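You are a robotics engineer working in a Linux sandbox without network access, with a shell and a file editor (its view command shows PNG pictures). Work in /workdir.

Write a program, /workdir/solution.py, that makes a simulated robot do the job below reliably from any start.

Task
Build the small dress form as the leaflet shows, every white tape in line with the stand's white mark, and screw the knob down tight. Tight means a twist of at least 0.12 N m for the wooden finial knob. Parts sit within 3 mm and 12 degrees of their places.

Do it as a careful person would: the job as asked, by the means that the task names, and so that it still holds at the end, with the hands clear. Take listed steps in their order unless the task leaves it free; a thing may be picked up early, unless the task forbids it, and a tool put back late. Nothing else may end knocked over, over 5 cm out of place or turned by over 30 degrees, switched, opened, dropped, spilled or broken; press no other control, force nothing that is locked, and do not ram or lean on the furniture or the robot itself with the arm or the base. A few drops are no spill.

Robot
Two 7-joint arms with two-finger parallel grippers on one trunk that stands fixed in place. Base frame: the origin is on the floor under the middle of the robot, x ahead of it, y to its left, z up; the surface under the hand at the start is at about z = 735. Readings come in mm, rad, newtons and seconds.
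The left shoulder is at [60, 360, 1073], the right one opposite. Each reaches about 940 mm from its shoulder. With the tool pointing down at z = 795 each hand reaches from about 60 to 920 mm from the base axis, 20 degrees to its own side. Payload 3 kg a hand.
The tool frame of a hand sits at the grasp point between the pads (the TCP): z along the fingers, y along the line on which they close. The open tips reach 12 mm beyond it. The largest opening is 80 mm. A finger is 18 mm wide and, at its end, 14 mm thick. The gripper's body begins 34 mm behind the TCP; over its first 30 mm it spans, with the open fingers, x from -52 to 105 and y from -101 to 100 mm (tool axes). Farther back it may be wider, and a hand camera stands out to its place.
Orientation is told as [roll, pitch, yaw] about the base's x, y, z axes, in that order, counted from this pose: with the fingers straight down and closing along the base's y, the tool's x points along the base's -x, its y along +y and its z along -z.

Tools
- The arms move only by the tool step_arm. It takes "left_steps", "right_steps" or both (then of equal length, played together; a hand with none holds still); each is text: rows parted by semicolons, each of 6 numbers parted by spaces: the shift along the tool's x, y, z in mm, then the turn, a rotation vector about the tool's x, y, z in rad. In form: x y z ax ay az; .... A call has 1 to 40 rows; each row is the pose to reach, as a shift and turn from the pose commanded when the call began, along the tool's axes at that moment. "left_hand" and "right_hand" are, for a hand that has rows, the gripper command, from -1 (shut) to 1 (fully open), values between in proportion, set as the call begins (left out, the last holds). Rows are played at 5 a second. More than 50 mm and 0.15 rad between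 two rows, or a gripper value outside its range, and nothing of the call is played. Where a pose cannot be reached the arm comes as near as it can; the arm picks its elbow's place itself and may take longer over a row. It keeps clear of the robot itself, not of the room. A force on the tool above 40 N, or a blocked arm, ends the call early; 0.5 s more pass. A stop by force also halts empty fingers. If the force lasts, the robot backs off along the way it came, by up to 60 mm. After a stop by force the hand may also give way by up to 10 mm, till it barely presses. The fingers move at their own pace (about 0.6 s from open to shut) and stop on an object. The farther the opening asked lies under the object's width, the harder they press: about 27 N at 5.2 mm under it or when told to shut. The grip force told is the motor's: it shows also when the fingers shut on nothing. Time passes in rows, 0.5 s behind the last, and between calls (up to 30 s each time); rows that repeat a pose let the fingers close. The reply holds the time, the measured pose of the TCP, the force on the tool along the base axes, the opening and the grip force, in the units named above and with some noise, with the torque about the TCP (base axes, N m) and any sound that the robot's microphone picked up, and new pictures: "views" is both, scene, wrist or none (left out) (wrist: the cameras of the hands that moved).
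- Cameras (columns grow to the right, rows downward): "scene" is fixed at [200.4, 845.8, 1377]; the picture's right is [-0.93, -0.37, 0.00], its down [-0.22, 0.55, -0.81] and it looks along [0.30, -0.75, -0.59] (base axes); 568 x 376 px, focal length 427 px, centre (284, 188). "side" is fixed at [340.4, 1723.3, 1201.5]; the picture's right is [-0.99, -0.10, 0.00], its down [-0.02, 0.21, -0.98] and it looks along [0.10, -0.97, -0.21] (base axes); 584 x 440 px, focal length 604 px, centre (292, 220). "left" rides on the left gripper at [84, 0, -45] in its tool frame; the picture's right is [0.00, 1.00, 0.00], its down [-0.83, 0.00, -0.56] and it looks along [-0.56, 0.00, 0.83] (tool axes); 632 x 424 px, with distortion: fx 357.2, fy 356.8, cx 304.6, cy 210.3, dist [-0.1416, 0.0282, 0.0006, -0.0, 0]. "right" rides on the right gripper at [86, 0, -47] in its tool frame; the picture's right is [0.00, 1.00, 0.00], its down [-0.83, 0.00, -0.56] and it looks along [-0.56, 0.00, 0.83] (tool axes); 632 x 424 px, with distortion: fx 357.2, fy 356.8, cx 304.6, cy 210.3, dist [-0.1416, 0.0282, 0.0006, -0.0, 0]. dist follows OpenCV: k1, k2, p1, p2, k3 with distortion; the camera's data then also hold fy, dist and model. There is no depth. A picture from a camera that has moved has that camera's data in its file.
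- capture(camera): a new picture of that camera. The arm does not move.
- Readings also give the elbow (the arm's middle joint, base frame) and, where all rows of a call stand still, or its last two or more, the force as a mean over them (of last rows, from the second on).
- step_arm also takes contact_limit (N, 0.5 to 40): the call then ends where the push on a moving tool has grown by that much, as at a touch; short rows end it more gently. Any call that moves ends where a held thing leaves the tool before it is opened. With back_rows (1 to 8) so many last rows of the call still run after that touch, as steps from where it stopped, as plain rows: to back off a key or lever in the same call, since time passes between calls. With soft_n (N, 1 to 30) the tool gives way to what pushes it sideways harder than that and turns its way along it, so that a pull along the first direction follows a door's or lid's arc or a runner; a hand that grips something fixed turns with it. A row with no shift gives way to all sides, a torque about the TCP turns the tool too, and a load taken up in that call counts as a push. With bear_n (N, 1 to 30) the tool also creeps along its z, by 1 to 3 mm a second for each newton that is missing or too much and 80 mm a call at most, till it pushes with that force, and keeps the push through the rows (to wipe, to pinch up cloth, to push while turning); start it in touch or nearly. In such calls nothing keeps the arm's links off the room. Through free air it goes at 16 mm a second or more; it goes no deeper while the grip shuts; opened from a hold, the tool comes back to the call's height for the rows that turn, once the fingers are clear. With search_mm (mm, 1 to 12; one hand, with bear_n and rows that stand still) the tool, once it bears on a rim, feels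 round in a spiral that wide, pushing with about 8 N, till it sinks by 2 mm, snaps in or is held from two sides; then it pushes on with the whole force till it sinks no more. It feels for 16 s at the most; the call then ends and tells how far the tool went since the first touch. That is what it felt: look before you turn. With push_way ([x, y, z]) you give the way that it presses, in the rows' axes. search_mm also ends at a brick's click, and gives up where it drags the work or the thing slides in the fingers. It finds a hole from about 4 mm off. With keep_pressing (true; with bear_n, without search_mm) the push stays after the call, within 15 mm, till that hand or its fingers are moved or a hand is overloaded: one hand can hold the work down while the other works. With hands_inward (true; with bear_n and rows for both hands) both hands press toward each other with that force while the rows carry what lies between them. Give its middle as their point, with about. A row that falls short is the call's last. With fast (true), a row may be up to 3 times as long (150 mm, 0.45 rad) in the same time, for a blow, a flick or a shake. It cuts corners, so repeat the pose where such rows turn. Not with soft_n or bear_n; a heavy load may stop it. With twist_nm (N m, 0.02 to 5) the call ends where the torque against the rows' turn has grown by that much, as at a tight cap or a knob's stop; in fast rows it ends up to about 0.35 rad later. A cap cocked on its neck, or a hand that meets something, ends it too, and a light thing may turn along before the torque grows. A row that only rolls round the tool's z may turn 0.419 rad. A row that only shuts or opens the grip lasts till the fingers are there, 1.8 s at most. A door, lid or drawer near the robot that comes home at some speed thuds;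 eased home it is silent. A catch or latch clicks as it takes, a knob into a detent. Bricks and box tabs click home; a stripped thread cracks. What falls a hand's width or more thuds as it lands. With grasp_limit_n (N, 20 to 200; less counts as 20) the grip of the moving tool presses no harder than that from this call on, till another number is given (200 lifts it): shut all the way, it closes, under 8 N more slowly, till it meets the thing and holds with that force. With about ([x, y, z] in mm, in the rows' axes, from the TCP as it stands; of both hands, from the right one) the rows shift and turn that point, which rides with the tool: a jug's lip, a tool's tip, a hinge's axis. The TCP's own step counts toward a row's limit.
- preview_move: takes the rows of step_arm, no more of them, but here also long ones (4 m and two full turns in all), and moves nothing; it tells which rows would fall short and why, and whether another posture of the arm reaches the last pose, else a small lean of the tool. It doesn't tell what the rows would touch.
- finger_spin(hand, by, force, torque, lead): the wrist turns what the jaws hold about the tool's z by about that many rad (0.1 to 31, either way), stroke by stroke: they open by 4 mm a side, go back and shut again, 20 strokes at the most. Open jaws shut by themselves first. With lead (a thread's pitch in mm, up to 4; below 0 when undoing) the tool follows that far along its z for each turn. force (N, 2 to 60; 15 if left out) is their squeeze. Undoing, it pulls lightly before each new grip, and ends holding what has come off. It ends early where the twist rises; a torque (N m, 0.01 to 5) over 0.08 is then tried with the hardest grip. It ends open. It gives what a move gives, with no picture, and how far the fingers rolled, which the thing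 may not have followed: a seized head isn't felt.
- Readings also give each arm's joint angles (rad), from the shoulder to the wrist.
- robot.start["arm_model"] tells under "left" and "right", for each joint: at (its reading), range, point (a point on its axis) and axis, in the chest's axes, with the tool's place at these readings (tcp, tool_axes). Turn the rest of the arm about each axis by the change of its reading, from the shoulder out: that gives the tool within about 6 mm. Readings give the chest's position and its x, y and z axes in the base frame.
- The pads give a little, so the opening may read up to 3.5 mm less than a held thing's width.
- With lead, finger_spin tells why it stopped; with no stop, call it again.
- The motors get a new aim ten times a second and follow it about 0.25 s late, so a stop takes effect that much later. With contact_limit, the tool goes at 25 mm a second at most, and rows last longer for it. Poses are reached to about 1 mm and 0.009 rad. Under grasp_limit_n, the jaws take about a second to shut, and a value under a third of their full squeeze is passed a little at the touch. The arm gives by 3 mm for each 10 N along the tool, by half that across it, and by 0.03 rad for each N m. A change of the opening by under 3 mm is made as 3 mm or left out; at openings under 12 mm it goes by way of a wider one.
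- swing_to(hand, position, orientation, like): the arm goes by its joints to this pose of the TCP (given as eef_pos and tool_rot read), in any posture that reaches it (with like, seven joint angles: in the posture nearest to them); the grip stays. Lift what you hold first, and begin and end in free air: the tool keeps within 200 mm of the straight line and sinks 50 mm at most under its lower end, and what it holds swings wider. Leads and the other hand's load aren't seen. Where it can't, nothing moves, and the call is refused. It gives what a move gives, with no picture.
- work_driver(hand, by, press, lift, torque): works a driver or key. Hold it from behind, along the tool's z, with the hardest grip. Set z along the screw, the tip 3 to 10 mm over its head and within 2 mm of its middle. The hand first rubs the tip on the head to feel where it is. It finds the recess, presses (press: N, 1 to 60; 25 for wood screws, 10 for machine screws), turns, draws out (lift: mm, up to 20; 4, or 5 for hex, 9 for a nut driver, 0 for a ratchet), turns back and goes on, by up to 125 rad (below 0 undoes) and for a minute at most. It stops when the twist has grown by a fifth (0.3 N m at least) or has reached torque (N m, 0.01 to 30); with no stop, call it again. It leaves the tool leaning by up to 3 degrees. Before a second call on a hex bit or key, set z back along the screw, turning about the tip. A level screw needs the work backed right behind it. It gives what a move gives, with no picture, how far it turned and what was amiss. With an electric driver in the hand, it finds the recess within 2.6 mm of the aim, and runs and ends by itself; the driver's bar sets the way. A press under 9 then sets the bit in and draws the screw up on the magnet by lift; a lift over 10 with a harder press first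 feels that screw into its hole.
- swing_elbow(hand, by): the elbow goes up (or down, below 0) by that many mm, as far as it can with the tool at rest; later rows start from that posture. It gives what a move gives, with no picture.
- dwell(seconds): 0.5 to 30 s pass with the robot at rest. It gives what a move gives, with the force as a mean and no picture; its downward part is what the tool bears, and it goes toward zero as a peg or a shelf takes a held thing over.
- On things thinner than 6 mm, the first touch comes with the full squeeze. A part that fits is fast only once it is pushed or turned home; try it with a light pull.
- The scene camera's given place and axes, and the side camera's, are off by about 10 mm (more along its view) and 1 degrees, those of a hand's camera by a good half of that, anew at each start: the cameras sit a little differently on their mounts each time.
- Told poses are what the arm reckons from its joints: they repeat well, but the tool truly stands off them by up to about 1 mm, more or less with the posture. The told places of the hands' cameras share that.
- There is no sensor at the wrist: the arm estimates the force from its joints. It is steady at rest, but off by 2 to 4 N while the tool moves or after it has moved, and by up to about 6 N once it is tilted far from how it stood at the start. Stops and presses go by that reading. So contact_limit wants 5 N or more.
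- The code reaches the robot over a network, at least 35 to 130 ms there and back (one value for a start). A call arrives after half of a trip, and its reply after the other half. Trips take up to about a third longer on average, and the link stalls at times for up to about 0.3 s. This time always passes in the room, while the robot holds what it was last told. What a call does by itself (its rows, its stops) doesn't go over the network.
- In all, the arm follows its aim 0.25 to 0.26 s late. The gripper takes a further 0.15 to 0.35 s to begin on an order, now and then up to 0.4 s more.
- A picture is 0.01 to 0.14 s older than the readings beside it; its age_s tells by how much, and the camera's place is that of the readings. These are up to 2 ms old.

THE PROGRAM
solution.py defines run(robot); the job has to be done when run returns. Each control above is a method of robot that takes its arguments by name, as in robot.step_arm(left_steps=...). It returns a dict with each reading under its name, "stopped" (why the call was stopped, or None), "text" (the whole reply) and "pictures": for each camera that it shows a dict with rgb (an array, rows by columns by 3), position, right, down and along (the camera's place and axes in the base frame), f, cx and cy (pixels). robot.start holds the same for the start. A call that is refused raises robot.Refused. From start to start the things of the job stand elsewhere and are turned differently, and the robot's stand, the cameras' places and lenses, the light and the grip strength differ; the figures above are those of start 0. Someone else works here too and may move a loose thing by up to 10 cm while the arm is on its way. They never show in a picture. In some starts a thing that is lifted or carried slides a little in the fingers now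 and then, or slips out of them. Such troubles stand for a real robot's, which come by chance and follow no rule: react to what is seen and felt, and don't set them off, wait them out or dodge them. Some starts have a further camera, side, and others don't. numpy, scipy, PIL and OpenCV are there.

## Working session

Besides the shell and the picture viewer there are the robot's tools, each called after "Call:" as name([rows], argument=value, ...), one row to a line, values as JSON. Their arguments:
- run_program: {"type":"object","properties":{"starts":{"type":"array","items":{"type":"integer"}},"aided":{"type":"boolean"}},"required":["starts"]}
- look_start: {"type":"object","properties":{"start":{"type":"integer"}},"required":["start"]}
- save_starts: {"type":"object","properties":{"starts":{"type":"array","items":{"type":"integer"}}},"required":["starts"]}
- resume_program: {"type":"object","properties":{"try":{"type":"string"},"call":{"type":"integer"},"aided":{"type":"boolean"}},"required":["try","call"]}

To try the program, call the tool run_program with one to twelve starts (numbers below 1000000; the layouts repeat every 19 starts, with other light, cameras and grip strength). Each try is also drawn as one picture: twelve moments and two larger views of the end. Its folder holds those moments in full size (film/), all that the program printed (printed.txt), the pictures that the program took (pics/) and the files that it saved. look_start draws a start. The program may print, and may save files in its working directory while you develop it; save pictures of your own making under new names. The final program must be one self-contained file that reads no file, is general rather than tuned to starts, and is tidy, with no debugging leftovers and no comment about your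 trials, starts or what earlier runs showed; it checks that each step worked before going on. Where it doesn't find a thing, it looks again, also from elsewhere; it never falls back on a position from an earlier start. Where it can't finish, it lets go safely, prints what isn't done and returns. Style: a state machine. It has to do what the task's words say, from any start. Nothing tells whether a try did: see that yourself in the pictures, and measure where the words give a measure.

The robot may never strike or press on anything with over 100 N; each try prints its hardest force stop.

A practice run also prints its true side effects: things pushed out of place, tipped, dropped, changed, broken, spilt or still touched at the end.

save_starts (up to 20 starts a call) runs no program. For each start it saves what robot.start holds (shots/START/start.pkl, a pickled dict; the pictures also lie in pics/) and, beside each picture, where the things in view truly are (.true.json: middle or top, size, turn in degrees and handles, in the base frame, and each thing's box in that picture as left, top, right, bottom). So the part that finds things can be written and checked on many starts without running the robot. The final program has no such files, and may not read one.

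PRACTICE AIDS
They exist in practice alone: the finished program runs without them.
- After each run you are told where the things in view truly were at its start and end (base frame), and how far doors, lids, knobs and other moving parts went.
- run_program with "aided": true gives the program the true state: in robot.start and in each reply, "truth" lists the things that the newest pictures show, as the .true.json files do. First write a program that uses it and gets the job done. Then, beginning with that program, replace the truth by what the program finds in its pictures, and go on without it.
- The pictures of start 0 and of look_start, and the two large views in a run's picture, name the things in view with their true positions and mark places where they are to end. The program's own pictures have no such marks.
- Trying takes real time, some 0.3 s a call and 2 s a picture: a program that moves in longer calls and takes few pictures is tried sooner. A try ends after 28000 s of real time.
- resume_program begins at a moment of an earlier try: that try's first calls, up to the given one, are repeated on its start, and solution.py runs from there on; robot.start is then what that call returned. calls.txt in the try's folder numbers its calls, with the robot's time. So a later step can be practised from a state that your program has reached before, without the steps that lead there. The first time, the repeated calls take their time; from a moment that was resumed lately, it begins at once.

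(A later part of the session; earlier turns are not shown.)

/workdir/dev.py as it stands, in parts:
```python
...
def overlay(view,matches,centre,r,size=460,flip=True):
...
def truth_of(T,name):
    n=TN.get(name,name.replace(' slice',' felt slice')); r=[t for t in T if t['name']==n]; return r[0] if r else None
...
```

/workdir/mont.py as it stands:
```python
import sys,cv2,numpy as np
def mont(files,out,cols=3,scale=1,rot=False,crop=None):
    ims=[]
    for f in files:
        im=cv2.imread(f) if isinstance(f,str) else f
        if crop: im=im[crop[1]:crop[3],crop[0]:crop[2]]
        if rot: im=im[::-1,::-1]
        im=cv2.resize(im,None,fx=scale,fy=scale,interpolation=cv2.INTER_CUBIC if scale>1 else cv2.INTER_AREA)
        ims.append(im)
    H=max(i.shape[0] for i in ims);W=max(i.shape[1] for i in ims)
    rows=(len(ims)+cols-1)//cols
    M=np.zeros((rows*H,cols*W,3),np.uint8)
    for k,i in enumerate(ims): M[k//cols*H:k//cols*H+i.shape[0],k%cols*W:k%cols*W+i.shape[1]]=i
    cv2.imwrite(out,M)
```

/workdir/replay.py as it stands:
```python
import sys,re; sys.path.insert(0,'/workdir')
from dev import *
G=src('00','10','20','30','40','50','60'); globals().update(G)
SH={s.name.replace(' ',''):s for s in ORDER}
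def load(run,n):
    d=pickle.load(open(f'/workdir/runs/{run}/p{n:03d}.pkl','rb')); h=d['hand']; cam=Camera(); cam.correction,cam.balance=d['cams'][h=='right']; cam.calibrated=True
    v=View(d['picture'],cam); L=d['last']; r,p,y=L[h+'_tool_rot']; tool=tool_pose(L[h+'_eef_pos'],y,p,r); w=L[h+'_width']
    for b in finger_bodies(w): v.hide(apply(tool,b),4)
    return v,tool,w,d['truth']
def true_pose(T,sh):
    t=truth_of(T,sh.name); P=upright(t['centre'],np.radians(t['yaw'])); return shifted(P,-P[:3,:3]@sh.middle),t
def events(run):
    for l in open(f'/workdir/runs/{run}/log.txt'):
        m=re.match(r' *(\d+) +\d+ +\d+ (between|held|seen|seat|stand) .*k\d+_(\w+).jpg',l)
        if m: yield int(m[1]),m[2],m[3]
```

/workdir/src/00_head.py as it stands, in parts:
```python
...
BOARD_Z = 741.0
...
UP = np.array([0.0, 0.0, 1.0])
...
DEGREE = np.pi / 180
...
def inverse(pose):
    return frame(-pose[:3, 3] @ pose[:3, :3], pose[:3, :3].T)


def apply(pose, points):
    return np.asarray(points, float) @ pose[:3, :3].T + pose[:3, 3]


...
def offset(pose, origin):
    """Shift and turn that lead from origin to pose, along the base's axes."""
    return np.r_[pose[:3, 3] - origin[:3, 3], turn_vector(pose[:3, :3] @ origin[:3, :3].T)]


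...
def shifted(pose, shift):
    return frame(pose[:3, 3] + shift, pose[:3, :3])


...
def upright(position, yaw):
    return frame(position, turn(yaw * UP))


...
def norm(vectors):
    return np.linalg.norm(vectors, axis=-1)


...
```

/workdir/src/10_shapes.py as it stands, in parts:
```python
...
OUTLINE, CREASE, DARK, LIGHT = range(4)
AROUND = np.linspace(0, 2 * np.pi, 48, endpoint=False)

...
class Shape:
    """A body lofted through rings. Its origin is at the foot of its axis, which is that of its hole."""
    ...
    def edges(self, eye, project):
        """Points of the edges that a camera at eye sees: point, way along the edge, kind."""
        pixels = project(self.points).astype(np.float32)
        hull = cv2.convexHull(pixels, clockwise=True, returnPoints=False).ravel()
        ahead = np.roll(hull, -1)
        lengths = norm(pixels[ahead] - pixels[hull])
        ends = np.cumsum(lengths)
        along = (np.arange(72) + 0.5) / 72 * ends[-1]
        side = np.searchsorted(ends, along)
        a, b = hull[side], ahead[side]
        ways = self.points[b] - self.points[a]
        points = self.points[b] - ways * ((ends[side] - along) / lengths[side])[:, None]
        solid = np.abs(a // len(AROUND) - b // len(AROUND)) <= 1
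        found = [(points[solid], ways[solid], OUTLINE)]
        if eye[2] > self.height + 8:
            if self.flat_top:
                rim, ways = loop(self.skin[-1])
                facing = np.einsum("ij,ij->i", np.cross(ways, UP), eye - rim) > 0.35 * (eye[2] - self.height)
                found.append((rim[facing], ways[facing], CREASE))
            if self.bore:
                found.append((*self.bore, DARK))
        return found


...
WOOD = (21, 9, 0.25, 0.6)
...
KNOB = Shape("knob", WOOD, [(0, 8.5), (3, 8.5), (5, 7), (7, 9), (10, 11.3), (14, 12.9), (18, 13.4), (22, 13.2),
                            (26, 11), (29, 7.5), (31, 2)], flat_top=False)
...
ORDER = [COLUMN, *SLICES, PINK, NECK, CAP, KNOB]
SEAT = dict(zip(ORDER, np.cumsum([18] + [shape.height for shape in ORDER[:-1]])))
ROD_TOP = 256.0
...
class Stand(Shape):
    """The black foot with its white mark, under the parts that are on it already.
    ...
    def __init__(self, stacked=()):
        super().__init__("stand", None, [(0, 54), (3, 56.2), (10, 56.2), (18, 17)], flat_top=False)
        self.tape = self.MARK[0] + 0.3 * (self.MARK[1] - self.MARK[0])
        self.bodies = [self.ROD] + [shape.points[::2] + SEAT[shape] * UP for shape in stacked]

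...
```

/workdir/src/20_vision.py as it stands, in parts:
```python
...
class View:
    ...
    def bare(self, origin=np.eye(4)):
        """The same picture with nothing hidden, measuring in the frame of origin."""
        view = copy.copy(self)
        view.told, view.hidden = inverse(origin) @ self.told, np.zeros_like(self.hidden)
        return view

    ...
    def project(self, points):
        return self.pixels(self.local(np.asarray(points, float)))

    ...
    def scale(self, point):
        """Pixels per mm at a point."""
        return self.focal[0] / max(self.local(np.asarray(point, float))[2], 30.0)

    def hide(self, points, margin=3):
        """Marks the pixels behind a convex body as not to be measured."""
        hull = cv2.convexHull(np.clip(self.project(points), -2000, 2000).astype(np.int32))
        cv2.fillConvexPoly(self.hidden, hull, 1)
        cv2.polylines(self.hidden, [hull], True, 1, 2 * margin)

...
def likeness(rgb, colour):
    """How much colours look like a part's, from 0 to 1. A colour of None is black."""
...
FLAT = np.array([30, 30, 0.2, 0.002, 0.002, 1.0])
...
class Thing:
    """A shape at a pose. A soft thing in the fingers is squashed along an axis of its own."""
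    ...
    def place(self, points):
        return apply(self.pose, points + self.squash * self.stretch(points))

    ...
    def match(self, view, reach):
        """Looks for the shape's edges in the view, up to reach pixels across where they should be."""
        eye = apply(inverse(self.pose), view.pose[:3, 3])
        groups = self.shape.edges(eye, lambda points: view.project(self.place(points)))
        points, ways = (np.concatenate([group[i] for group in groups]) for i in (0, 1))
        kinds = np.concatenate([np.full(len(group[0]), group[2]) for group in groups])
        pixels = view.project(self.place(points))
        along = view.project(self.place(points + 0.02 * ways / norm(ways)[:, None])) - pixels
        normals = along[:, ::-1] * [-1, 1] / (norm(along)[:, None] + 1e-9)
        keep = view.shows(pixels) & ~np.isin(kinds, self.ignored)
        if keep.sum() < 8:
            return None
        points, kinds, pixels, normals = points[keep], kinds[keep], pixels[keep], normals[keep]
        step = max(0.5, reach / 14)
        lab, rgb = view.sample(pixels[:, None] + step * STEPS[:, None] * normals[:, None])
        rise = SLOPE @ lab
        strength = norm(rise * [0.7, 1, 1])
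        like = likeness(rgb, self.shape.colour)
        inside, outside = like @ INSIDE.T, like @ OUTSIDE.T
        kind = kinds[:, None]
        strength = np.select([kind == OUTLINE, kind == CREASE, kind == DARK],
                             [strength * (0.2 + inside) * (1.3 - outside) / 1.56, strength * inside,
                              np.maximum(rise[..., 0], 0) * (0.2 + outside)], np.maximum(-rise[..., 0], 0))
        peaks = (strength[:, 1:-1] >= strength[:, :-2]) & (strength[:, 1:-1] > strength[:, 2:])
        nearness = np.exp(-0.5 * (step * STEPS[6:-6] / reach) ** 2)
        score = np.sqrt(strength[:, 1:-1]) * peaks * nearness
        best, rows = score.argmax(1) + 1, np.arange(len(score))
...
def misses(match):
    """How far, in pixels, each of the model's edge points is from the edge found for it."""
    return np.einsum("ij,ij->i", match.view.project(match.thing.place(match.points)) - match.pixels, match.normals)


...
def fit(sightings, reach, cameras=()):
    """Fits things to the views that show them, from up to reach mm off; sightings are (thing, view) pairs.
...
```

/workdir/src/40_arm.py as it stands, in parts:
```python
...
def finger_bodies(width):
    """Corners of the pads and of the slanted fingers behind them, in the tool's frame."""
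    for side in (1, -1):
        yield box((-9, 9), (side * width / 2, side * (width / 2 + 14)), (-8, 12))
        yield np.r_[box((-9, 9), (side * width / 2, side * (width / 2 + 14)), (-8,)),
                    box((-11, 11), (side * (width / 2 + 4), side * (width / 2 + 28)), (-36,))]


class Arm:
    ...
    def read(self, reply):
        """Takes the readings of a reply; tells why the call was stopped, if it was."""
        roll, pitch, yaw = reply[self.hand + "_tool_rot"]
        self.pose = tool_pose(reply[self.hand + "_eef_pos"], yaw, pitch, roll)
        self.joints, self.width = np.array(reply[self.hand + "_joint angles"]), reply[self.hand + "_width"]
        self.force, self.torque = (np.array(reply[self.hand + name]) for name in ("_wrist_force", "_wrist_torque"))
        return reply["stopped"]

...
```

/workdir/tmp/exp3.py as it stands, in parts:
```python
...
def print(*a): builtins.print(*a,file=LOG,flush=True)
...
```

View /workdir/tmp/m.png

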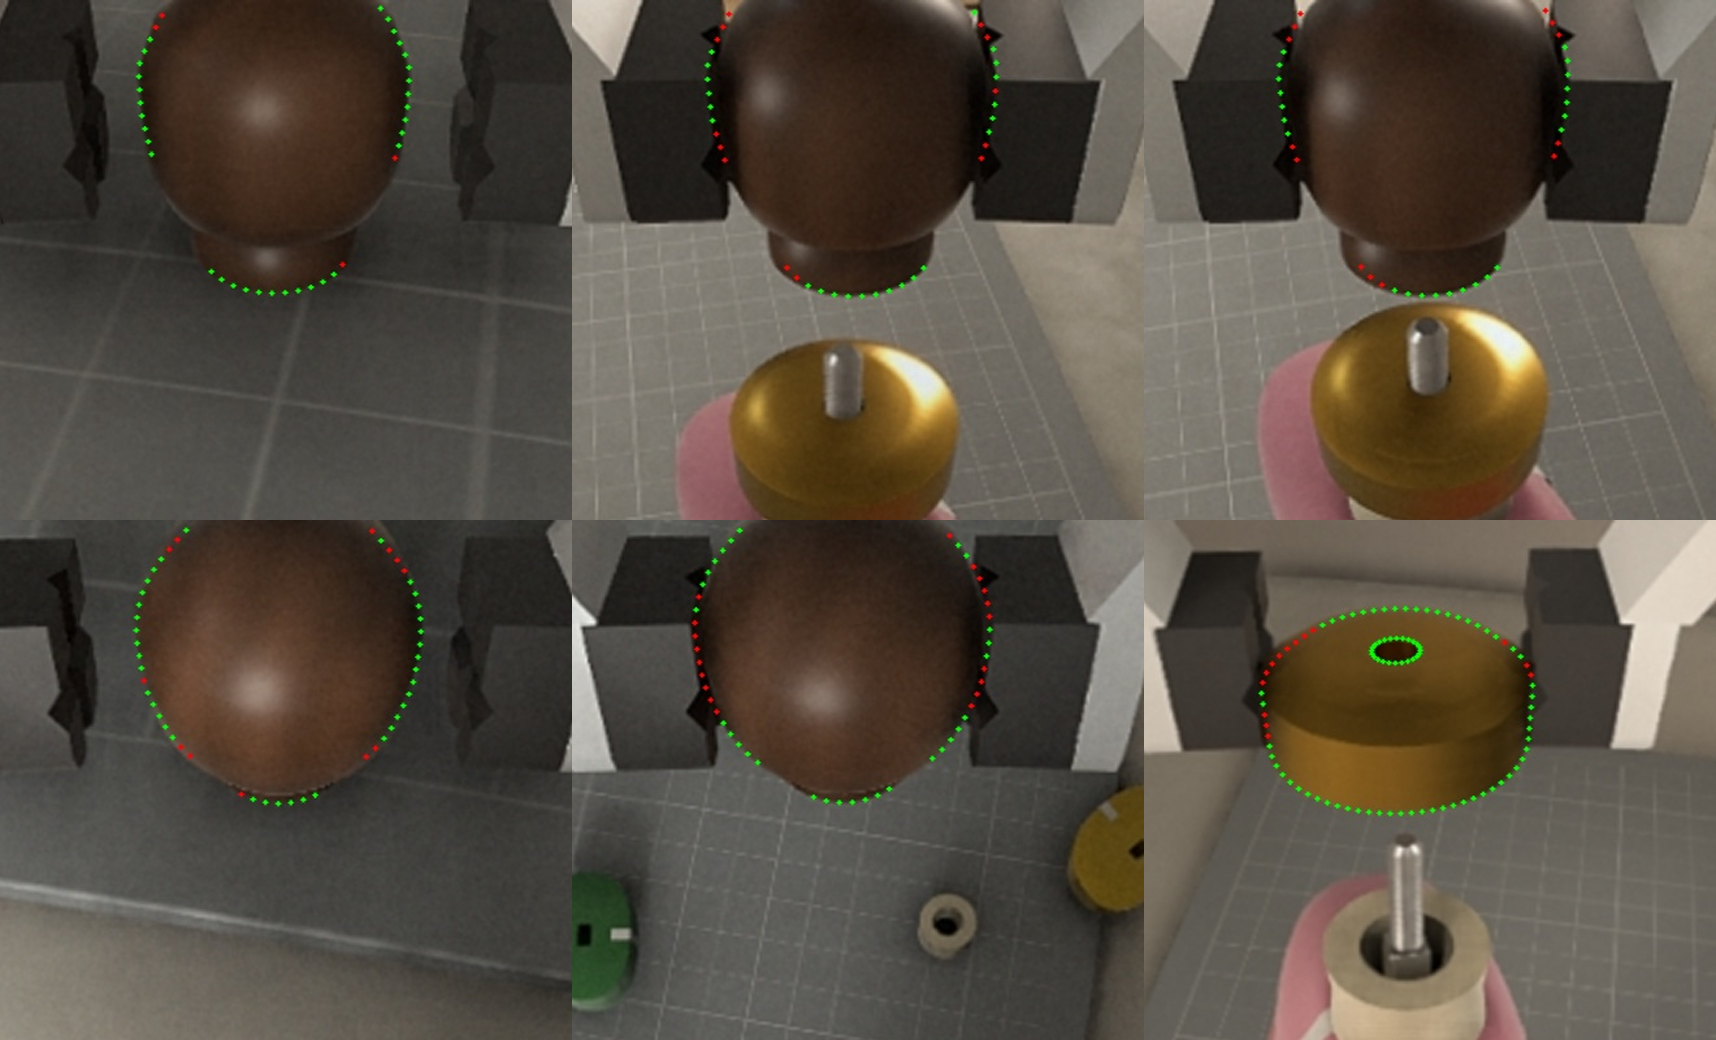

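```bash
cd /workdir && cat dev.py && cp -r src tmp/src_014 && python - <<'E'
import re
p='src/10_shapes.py'; s=open(p).read()
s=s.replace('''        """Points of the edges that a camera at eye sees: point, way along the edge, kind."""''','''        """The edges that a camera at eye sees."""''')
s=s.replace('''found = [(points[solid], ways[solid], OUTLINE)]''','''found = [Edge(points[solid], ways[solid], OUTLINE, self.colour)]''')
s=s.replace('''found.append((rim[facing], ways[facing], CREASE))''','''found.append(Edge(rim[facing], ways[facing], CREASE, self.colour))''')
s=s.replace('''found.append((*self.bore, DARK))
        return found
''','''found.append(Edge(*self.bore, DARK, self.colour))
        return found


def uncovered(edges, project, covers):
    """What is left of edges beside the convex bodies in front of them."""
    sides = []
    for body in covers:
        corners = cv2.convexHull(project(body).astype(np.float32), clockwise=True)[:, 0]
        ways = np.roll(corners, -1, 0) - corners
        sides.append((corners, ways[:, ::-1] * [-1, 1] / (norm(ways)[:, None] + 1e-9)))
    for edge in edges:
        pixels, clear = project(edge.points), np.ones(len(edge.points), bool)
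        for corners, normals in sides:
            clear &= (pixels @ normals.T - (corners * normals).sum(1)).max(1) > 3
        yield edge._replace(points=edge.points[clear], ways=edge.ways[clear])


class Knob(Shape):
    """A ball on a collar."""

    COLLAR = [(0, 8.5), (3, 8.5)]
    BALL = [(5, 7), (7, 9), (10, 11.3), (14, 12.9), (18, 13.4), (22, 13.2), (26, 11), (29, 7.5), (31, 2)]

    def __init__(self, colour):
        super().__init__("knob", colour, self.COLLAR + self.BALL, flat_top=False)
        self.collar, self.ball = (Shape("", colour, rings, flat_top=False) for rings in (self.COLLAR, self.BALL))

    def edges(self, eye, project):
        return [*uncovered(self.collar.edges(eye, project), project, [self.ball.points]),
                *uncovered(self.ball.edges(eye, project), project, [self.collar.points])]
''')
s=s.replace('''AROUND = np''','''Edge = namedtuple("Edge", "points ways kind colour")
AROUND = np''')
s=re.sub(r'KNOB = Shape\(.*?flat_top=False\)','KNOB = Knob(WOOD)',s,flags=re.S)
s=s.replace('''SEAT = dict(zip(ORDER, np.cumsum([18] + [shape.height for shape in ORDER[:-1]])))''','''SEAT = dict(zip(ORDER, np.cumsum([18] + [shape.height - 0.1 * shape.soft for shape in ORDER[:-1]])))''')
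i=s.index('        self.bodies = [self.ROD]')
s=s[:i]+'''        self.stacked = list(stacked)
        self.bodies = [shape.points + SEAT[shape] * UP for shape in stacked] + [self.ROD]

    def edges(self, eye, project):
        line, way = np.linspace(*self.MARK, 12)[1:-1], self.MARK[1] - self.MARK[0]
        foot = [Edge(line + [2.8 * side, 0, 0], np.tile(side * way, (len(line), 1)), LIGHT, None) for side in (1, -1)]
        foot.append(super().edges(eye, project)[0]._replace(kind=DARK))
        found = list(uncovered(foot, project, self.bodies))
        for level, shape in enumerate(self.stacked):
            seat = SEAT[shape] * UP
            outline = shape.edges(eye - seat, lambda points: project(points + seat))[0]
            found += uncovered([outline._replace(points=outline.points + seat)], project, self.bodies[level + 1:])
        return found

'''
open(p,'w').write(s)
p='src/20_vision.py'; s=open(p).read()
old=s[s.index('        groups = self.shape.edges('):s.index('        pixels = view.project(self.place(points))')]
s=s.replace(old,'''        edges = self.shape.edges(eye, lambda points: view.project(self.place(points)))
        points, ways = np.concatenate([edge.points for edge in edges]), np.concatenate([edge.ways for edge in edges])
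        owners = np.repeat(np.arange(len(edges)), [len(edge.points) for edge in edges])
        kinds = np.array([edge.kind for edge in edges])[owners]
''')
s=s.replace('''        points, kinds, pixels, normals = points[keep], kinds[keep], pixels[keep], normals[keep]
''','''        points, owners, kinds, pixels, normals = points[keep], owners[keep], kinds[keep], pixels[keep], normals[keep]
''')
s=s.replace('''        like = likeness(rgb, self.shape.colour)
        inside,''','''        like = np.concatenate([likeness(rgb[owners == owner], edges[owner].colour) for owner in np.unique(owners)])
        inside,''')
open(p,'w').write(s)
E
cat > tmp/t_stand.py <<'E'
import sys,time; sys.path.insert(0,'.')
from replay import *
ims=[]
for run in sys.argv[1:]:
  k=0; held=None
  for l in open(f'runs/{run}/log.txt'):
    m=re.match(r' *(\d+) +\d+ +\d+ held .*k\d+_(\w+).jpg',l)
    if not m: continue
    n=int(m[1]); sh=SH[m[2]]; v,tool,w,T=load(run,n); P,t=true_pose(T,sh); ts=truth_of(T,'stand')
    if ts is None or norm(P[:2,3]-ts['centre'][:2])>15: continue
    v.hide(apply(P,sh.points),6)
    S=upright([*ts['centre'][:2],BOARD_Z],np.radians(ts['yaw'])); out=[]
    t0=time.time()
    for d in [(0,0),(4,0),(-3,-3),(0,4)]:
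        st=Thing(Stand(ORDER[:ORDER.index(sh)]),shifted(S,[*d,0]),FLAT); fit([(st,v)],6)
        e=offset(st.pose,S); out.append('[%4.1f %4.1f %4.1f] s%.2f'%(e[0],e[1],e[5]/DEGREE,st.support))
    print(run[-7:],n,'%-12s'%sh.name,*out,'%.2fs'%((time.time()-t0)/4))
    ims.append(overlay(v,st.matches,(305,170),170,470))
mont(ims[-24::2],'tmp/m.png',cols=4)
E
python tmp/t_stand.py 014_start0 014_start1
```

```text
import pickle,glob,sys
def src(*names):
    g={}
    code=''.join(open(f).read() for f in sorted(glob.glob('/workdir/src/*.py')) if not names or f.split('/')[-1][:2] in names)
    exec(compile(code,'src','exec'),g); return g
import cv2,numpy as np
from mont import mont
def overlay(view,matches,centre,r,size=460,flip=True):
    s=size/2/r; M=np.array([[s,0,size/2-centre[0]*s],[0,s,size/2-centre[1]*s]])
    im=cv2.warpAffine(view.rgb,M,(size,size),flags=cv2.INTER_CUBIC)[...,::-1].copy()
    for m in matches:
        if m is None or m.view is not view: continue
        P=view.project(m.thing.place(m.points))
        for p,q,w in zip(P,m.pixels,m.weights):
            a=tuple(np.round((M@np.r_[p,1])*16).astype(int)); b=tuple(np.round((M@np.r_[q,1])*16).astype(int))
            cv2.circle(im,a,24,(0,255,0) if w>0.5 else (0,255,255) if w>0.1 else (0,0,255),-1,cv2.LINE_AA,4)
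            if w>0.1: cv2.line(im,a,b,(255,0,255),1,cv2.LINE_AA,4)
    return im[::-1,::-1].copy() if flip else im
TN={'column':'turned column','neck':'cream felt neck','neck cap':'brass neck cap','knob':'wooden finial knob','stand':'iron dress form stand'}
def truth_of(T,name):
    n=TN.get(name,name.replace(' slice',' felt slice')); r=[t for t in T if t['name']==n]; return r[0] if r else None
def all_truth(k):
    import json
    T={}
    for f in glob.glob(f'/workdir/shots/{k}/pics/*.true.json'):
        d=json.load(open(f)); d=d if isinstance(d,list) else [v for v in d.values() if isinstance(v,list)][0]
        for t in d: T[t['name']]=t
    return list(T.values())
_start0 85 column       [-0.9 -1.3 -0.8] s0.86 [-0.9 -1.3 -0.8] s0.86 [-0.9 -1.3 -0.8] s0.86 [-0.9 -1.3 -0.8] s0.86 0.04s
_start0 103 purple slice [-1.5 -1.0 -1.1] s0.91 [-1.5 -1.0 -1.1] s0.91 [-1.5 -1.0 -1.1] s0.91 [-1.5 -1.0 -1.1] s0.91 0.02s
_start0 121 blue slice   [ 0.4  0.3 -1.3] s0.85 [ 0.4  0.3 -1.3] s0.85 [ 0.4  0.3 -1.3] s0.85 [ 0.4  0.3 -1.3] s0.85 0.02s
_start0 139 teal slice   [-1.4 -1.8 -0.4] s0.81 [-1.4 -1.8 -0.4] s0.82 [-1.4 -1.8 -0.4] s0.82 [-1.4 -1.8 -0.4] s0.82 0.03s
_start0 157 green slice  [ 0.3 -0.1 -0.2] s0.80 [ 0.3 -0.1 -0.2] s0.80 [ 0.3 -0.1 -0.2] s0.81 [ 0.3 -0.1 -0.2] s0.80 0.03s
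_start0 159 green slice  [ 0.4 -0.1 -0.2] s0.79 [ 0.4 -0.1 -0.2] s0.79 [ 0.3 -0.1 -0.2] s0.79 [ 0.4 -0.1 -0.2] s0.79 0.04s
_start0 177 yellow slice [-1.2 -1.5 -0.4] s0.82 [-1.2 -1.5 -0.4] s0.82 [-1.2 -1.5 -0.4] s0.82 [-1.2 -1.5 -0.4] s0.82 0.04s
_start0 179 yellow slice [-1.2 -1.5 -0.3] s0.83 [-1.2 -1.5 -0.3] s0.83 [-1.2 -1.5 -0.3] s0.83 [-1.2 -1.5 -0.3] s0.83 0.04s
_start0 197 orange slice [ 0.5  0.1 -0.1] s0.86 [ 0.5  0.1 -0.1] s0.86 [ 0.5  0.1 -0.1] s0.86 [ 0.5  0.1 -0.1] s0.86 0.05s
_start0 215 red slice    [ 0.3 -0.1 -0.2] s0.84 [ 0.3 -0.1 -0.2] s0.84 [ 0.3 -0.1 -0.2] s0.84 [ 0.3 -0.1 -0.2] s0.84 0.05s
_start0 233 pink slice   [-1.2 -1.9 -0.2] s0.84 [-1.2 -1.9 -0.2] s0.84 [-1.2 -1.9 -0.2] s0.84 [-1.2 -1.9 -0.2] s0.84 0.06s
_start0 251 neck         [ 0.4 -0.2 -0.0] s0.85 [ 0.4 -0.2 -0.0] s0.85 [ 0.4 -0.2 -0.0] s0.85 [ 0.4 -0.2 -0.0] s0.85 0.07s
_start0 269 neck cap     [ 0.5 -0.2  0.2] s0.85 [ 0.5 -0.2  0.2] s0.85 [ 0.5 -0.2  0.2] s0.85 [ 0.5 -0.2  0.2] s0.85 0.08s
_start0 287 knob         [-1.5 -1.4 -0.4] s0.78 [-1.5 -1.4 -0.4] s0.78 [-1.5 -1.4 -0.4] s0.78 [-1.5 -1.4 -0.4] s0.78 0.08s
_start0 289 knob         [-1.2 -1.4 -0.2] s0.74 [-1.2 -1.4 -0.2] s0.74 [-1.2 -1.4 -0.2] s0.74 [-1.2 -1.4 -0.2] s0.74 0.08s
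_start1 125 column       [ 0.4 -0.3  6.2] s0.73 [ 0.5 -0.3  0.4] s0.76 [ 0.4 -0.3  6.2] s0.73 [ 0.5 -0.3  1.8] s0.69 0.02s
_start1 143 purple slice [-0.1  1.0 -0.5] s0.91 [-0.1  1.0 -0.5] s0.91 [-0.1  1.0 -0.6] s0.91 [-0.1  1.0 -0.5] s0.91 0.02s
_start1 145 purple slice [-0.0  1.0 -0.6] s0.92 [-0.0  1.0 -0.6] s0.92 [-0.0  1.0 -0.6] s0.92 [-0.0  1.0 -0.6] s0.92 0.02s
_start1 163 blue slice   [-0.2  0.9 -0.9] s0.96 [-0.2  0.9 -0.9] s0.96 [-0.2  0.9 -0.9] s0.96 [-0.2  0.9 -0.9] s0.96 0.02s
_start1 181 teal slice   [ 0.5 -0.5 -0.2] s0.79 [ 0.5 -0.5 -0.2] s0.79 [ 0.5 -0.5 -0.2] s0.79 [ 0.5 -0.5 -0.2] s0.79 0.03s
_start1 199 green slice  [-0.2  0.4 -0.8] s0.77 [-0.2  0.4 -0.8] s0.77 [-0.2  0.4 -0.8] s0.77 [-0.2  0.4 -0.8] s0.77 0.04s
_start1 217 yellow slice [ 0.5  0.2 -0.6] s0.80 [ 0.5  0.2 -0.6] s0.80 [ 0.5  0.2 -0.6] s0.81 [ 0.4  0.2 -0.6] s0.80 0.04s
_start1 235 orange slice [-0.1  0.6 -1.0] s0.87 [-0.1  0.6 -1.0] s0.87 [-0.2  0.6 -1.0] s0.88 [-0.1  0.6 -1.0] s0.87 0.05s
_start1 253 red slice    [-0.2  0.6 -0.7] s0.76 [-0.2  0.6 -0.7] s0.76 [-0.2  0.6 -0.7] s0.76 [-0.2  0.6 -0.7] s0.76 0.06s
_start1 255 red slice    [ 0.0  0.7 -0.4] s0.76 [ 0.0  0.7 -0.4] s0.76 [ 0.0  0.7 -0.4] s0.75 [ 0.0  0.7 -0.4] s0.76 0.05s
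_start1 273 pink slice   [ 0.4 -0.5 -0.2] s0.75 [ 0.4 -0.5 -0.2] s0.75 [ 0.4 -0.5 -0.2] s0.75 [ 0.4 -0.5 -0.2] s0.75 0.07s
_start1 291 neck         [ 0.3 -0.3 -0.6] s0.83 [ 0.3 -0.3 -0.6] s0.83 [ 0.3 -0.3 -0.6] s0.83 [ 0.3 -0.3 -0.6] s0.83 0.08s
_start1 293 neck         [-0.0 -0.4 -0.6] s0.81 [-0.0 -0.4 -0.6] s0.81 [-0.0 -0.4 -0.6] s0.81 [-0.0 -0.4 -0.6] s0.81 0.08s
_start1 295 neck         [ 0.2 -0.3 -0.6] s0.81 [ 0.2 -0.3 -0.6] s0.81 [ 0.2 -0.3 -0.6] s0.81 [ 0.2 -0.3 -0.6] s0.81 0.08s
_start1 302 neck         [ 0.3 -0.2 -0.6] s0.82 [ 0.4 -0.2 -0.6] s0.82 [ 0.3 -0.2 -0.6] s0.82 [ 0.3 -0.2 -0.6] s0.82 0.07s
_start1 309 neck         [ 0.1 -0.2 -0.5] s0.82 [ 0.1 -0.2 -0.5] s0.81 [ 0.1 -0.2 -0.5] s0.82 [ 0.1 -0.2 -0.5] s0.81 0.07s
_start1 316 neck         [-0.1 -0.3 -0.6] s0.82 [-0.1 -0.3 -0.6] s0.83 [-0.1 -0.3 -0.6] s0.83 [-0.1 -0.3 -0.6] s0.82 0.07s
```

```bash
cd /workdir && cat > tmp/t_knob.py <<'E'
import sys,time; sys.path.insert(0,'.')
from replay import *
ims=[]
for run,n in [('014_start0',282),('014_start1',104),('014_start0',287),('014_start1',107),('014_start0',279),('014_start1',113)]:
    v,tool,w,T=load(run,n); P,t=true_pose(T,KNOB); lv=v.bare(tool)
    th=Thing(KNOB,inverse(tool)@P,np.array([2,2,.3,.002,.002,.002]) if n not in(287,107) else np.array([1,1,.5,.01,.01,.01])); fit([(th,lv)],2)
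    print(run,n,th.support,(apply(tool,th.middle)-t['centre']).round(1))
    c=lv.project(th.middle); ims.append(overlay(lv,th.matches,c,22*lv.scale(th.middle),560))
mont(ims,'tmp/m.png',cols=3)
E
python tmp/t_knob.py
```

```text
014_start0 282 0.5936738151881948 [-1.2 -0.9  0.1]
014_start1 104 0.7686108666200149 [-0.3 -0.   0.2]
014_start0 287 0.4620549623772839 [-0.6 -1.3 -0.4]
014_start1 107 0.5849548626511293 [-0.9  0.2  0.3]
014_start0 279 0.7137620999615929 [-1.3 -1.1 -0. ]
014_start1 113 1.0 [-0.1 -0.4  0.2]
```

View /workdir/tmp/m.png

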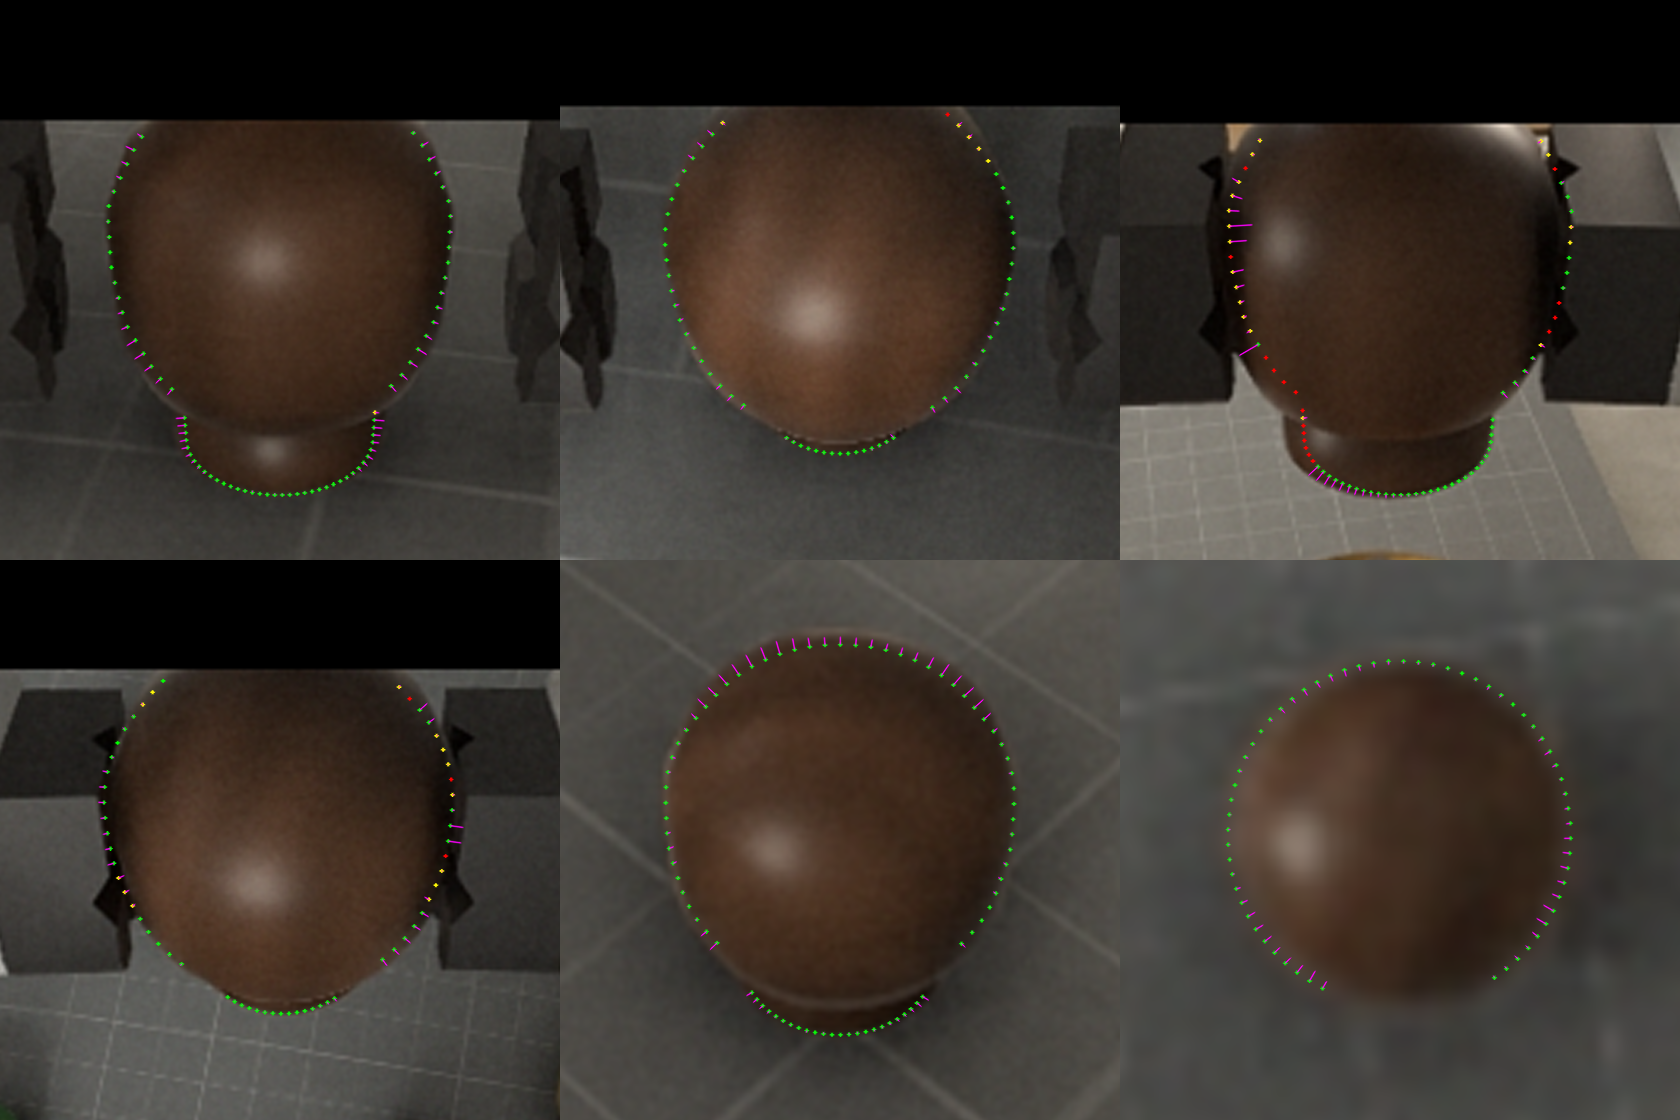

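```bash
cd /workdir && cat > tmp/t_knob2.py <<'E'
import sys,time; sys.path.insert(0,'.')
from replay import *
Zc=np.array([0,4.]); Zb=np.array([5.5,7,10,14,18,22,25,28,30,31.])
r=np.r_[9.2,9.2, 7.5,9.5,11.8,13.1,13.5,13.4,12.3,9.5,6.5,3]
def mk(r):
    Knob.COLLAR=list(zip(Zc,r[:2])); Knob.BALL=list(zip(Zb,r[2:])); return Knob(WOOD)
data=[]
for run,n in [('014_start0',282),('014_start1',104),('014_start0',287),('014_start0',289),('014_start0',279),('014_start1',101),('014_start1',113)]:
    v,tool,w,T=load(run,n); P,t=true_pose(T,KNOB); lv=v.bare(tool)
    if n in (287,289):
        for b in finger_bodies(w): lv.hide(b,4)
    else: P[2,3]=741
    data.append((lv,inverse(tool)@P,np.array([2,2,.2,.002,.002,.002]) if n not in(287,289) else np.array([1,1,.7,.01,.01,.01]),n))
for it in range(8):
    K=mk(r); A=[];b=[]; ims=[]
    for lv,P,sp,n in data:
        th=Thing(K,P,sp); fit([(th,lv)],1.5); m=th.match(lv,3.5); e=misses(m); p=m.points
        rad=p*[1,1,0]/norm(p[:,:2])[:,None]
        g=np.einsum('ij,ij->i',lv.project(th.place(p+.1*rad))-lv.project(th.place(p)),m.normals)/.1
        for z,gi,ei,wi in zip(p[:,2],g,e,m.weights):
            row=np.zeros(len(r))
            if z<4.5: row[:2]=[1-z/4,z/4]
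            else: row[2:]=[np.interp(z,Zb,u) for u in np.eye(len(Zb))]
            wi=np.sqrt(wi/(1+(ei/1.5)**2)); A.append(row*gi*wi); b.append(-ei*wi)
        if it==7: print(n,th.support); ims.append(overlay(lv,th.matches,lv.project(th.middle),22*lv.scale(th.middle),420))
    A=np.vstack(A+list(3*np.eye(len(r)))); b=np.r_[b,np.zeros(len(r))]
    r=r+np.linalg.lstsq(A,b,rcond=None)[0]; print(r.round(1))
mont(ims,'tmp/m.png',cols=4)
E
python tmp/t_knob2.py
```

```text
[ 9.2  9.4  7.5  9.5 12.3 13.2 13.4 13.2 12.1  9.3  6.5  3. ]
[ 9.3  9.5  7.5  9.5 12.5 13.2 13.4 13.1 12.   9.1  6.5  3. ]
[ 9.3  9.5  7.5  9.5 12.5 13.2 13.4 13.1 12.   9.   6.5  3. ]
[ 9.3  9.5  7.5  9.5 12.6 13.2 13.4 13.1 11.9  9.   6.5  3. ]
[ 9.4  9.5  7.5  9.5 12.6 13.2 13.4 13.1 11.9  8.9  6.5  3. ]
[ 9.4  9.5  7.5  9.5 12.6 13.2 13.4 13.1 11.9  8.9  6.5  3. ]
[ 9.4  9.4  7.5  9.5 12.7 13.2 13.4 13.1 11.9  8.9  6.5  3. ]
282 0.9524739918574087
104 0.8516941468158157
287 0.9473312272985694
289 0.9478923127779942
279 0.9896594423135635
101 0.9622273384796505
113 1.0
[ 9.4  9.4  7.5  9.5 12.7 13.2 13.4 13.1 11.9  8.9  6.5  3. ]
```

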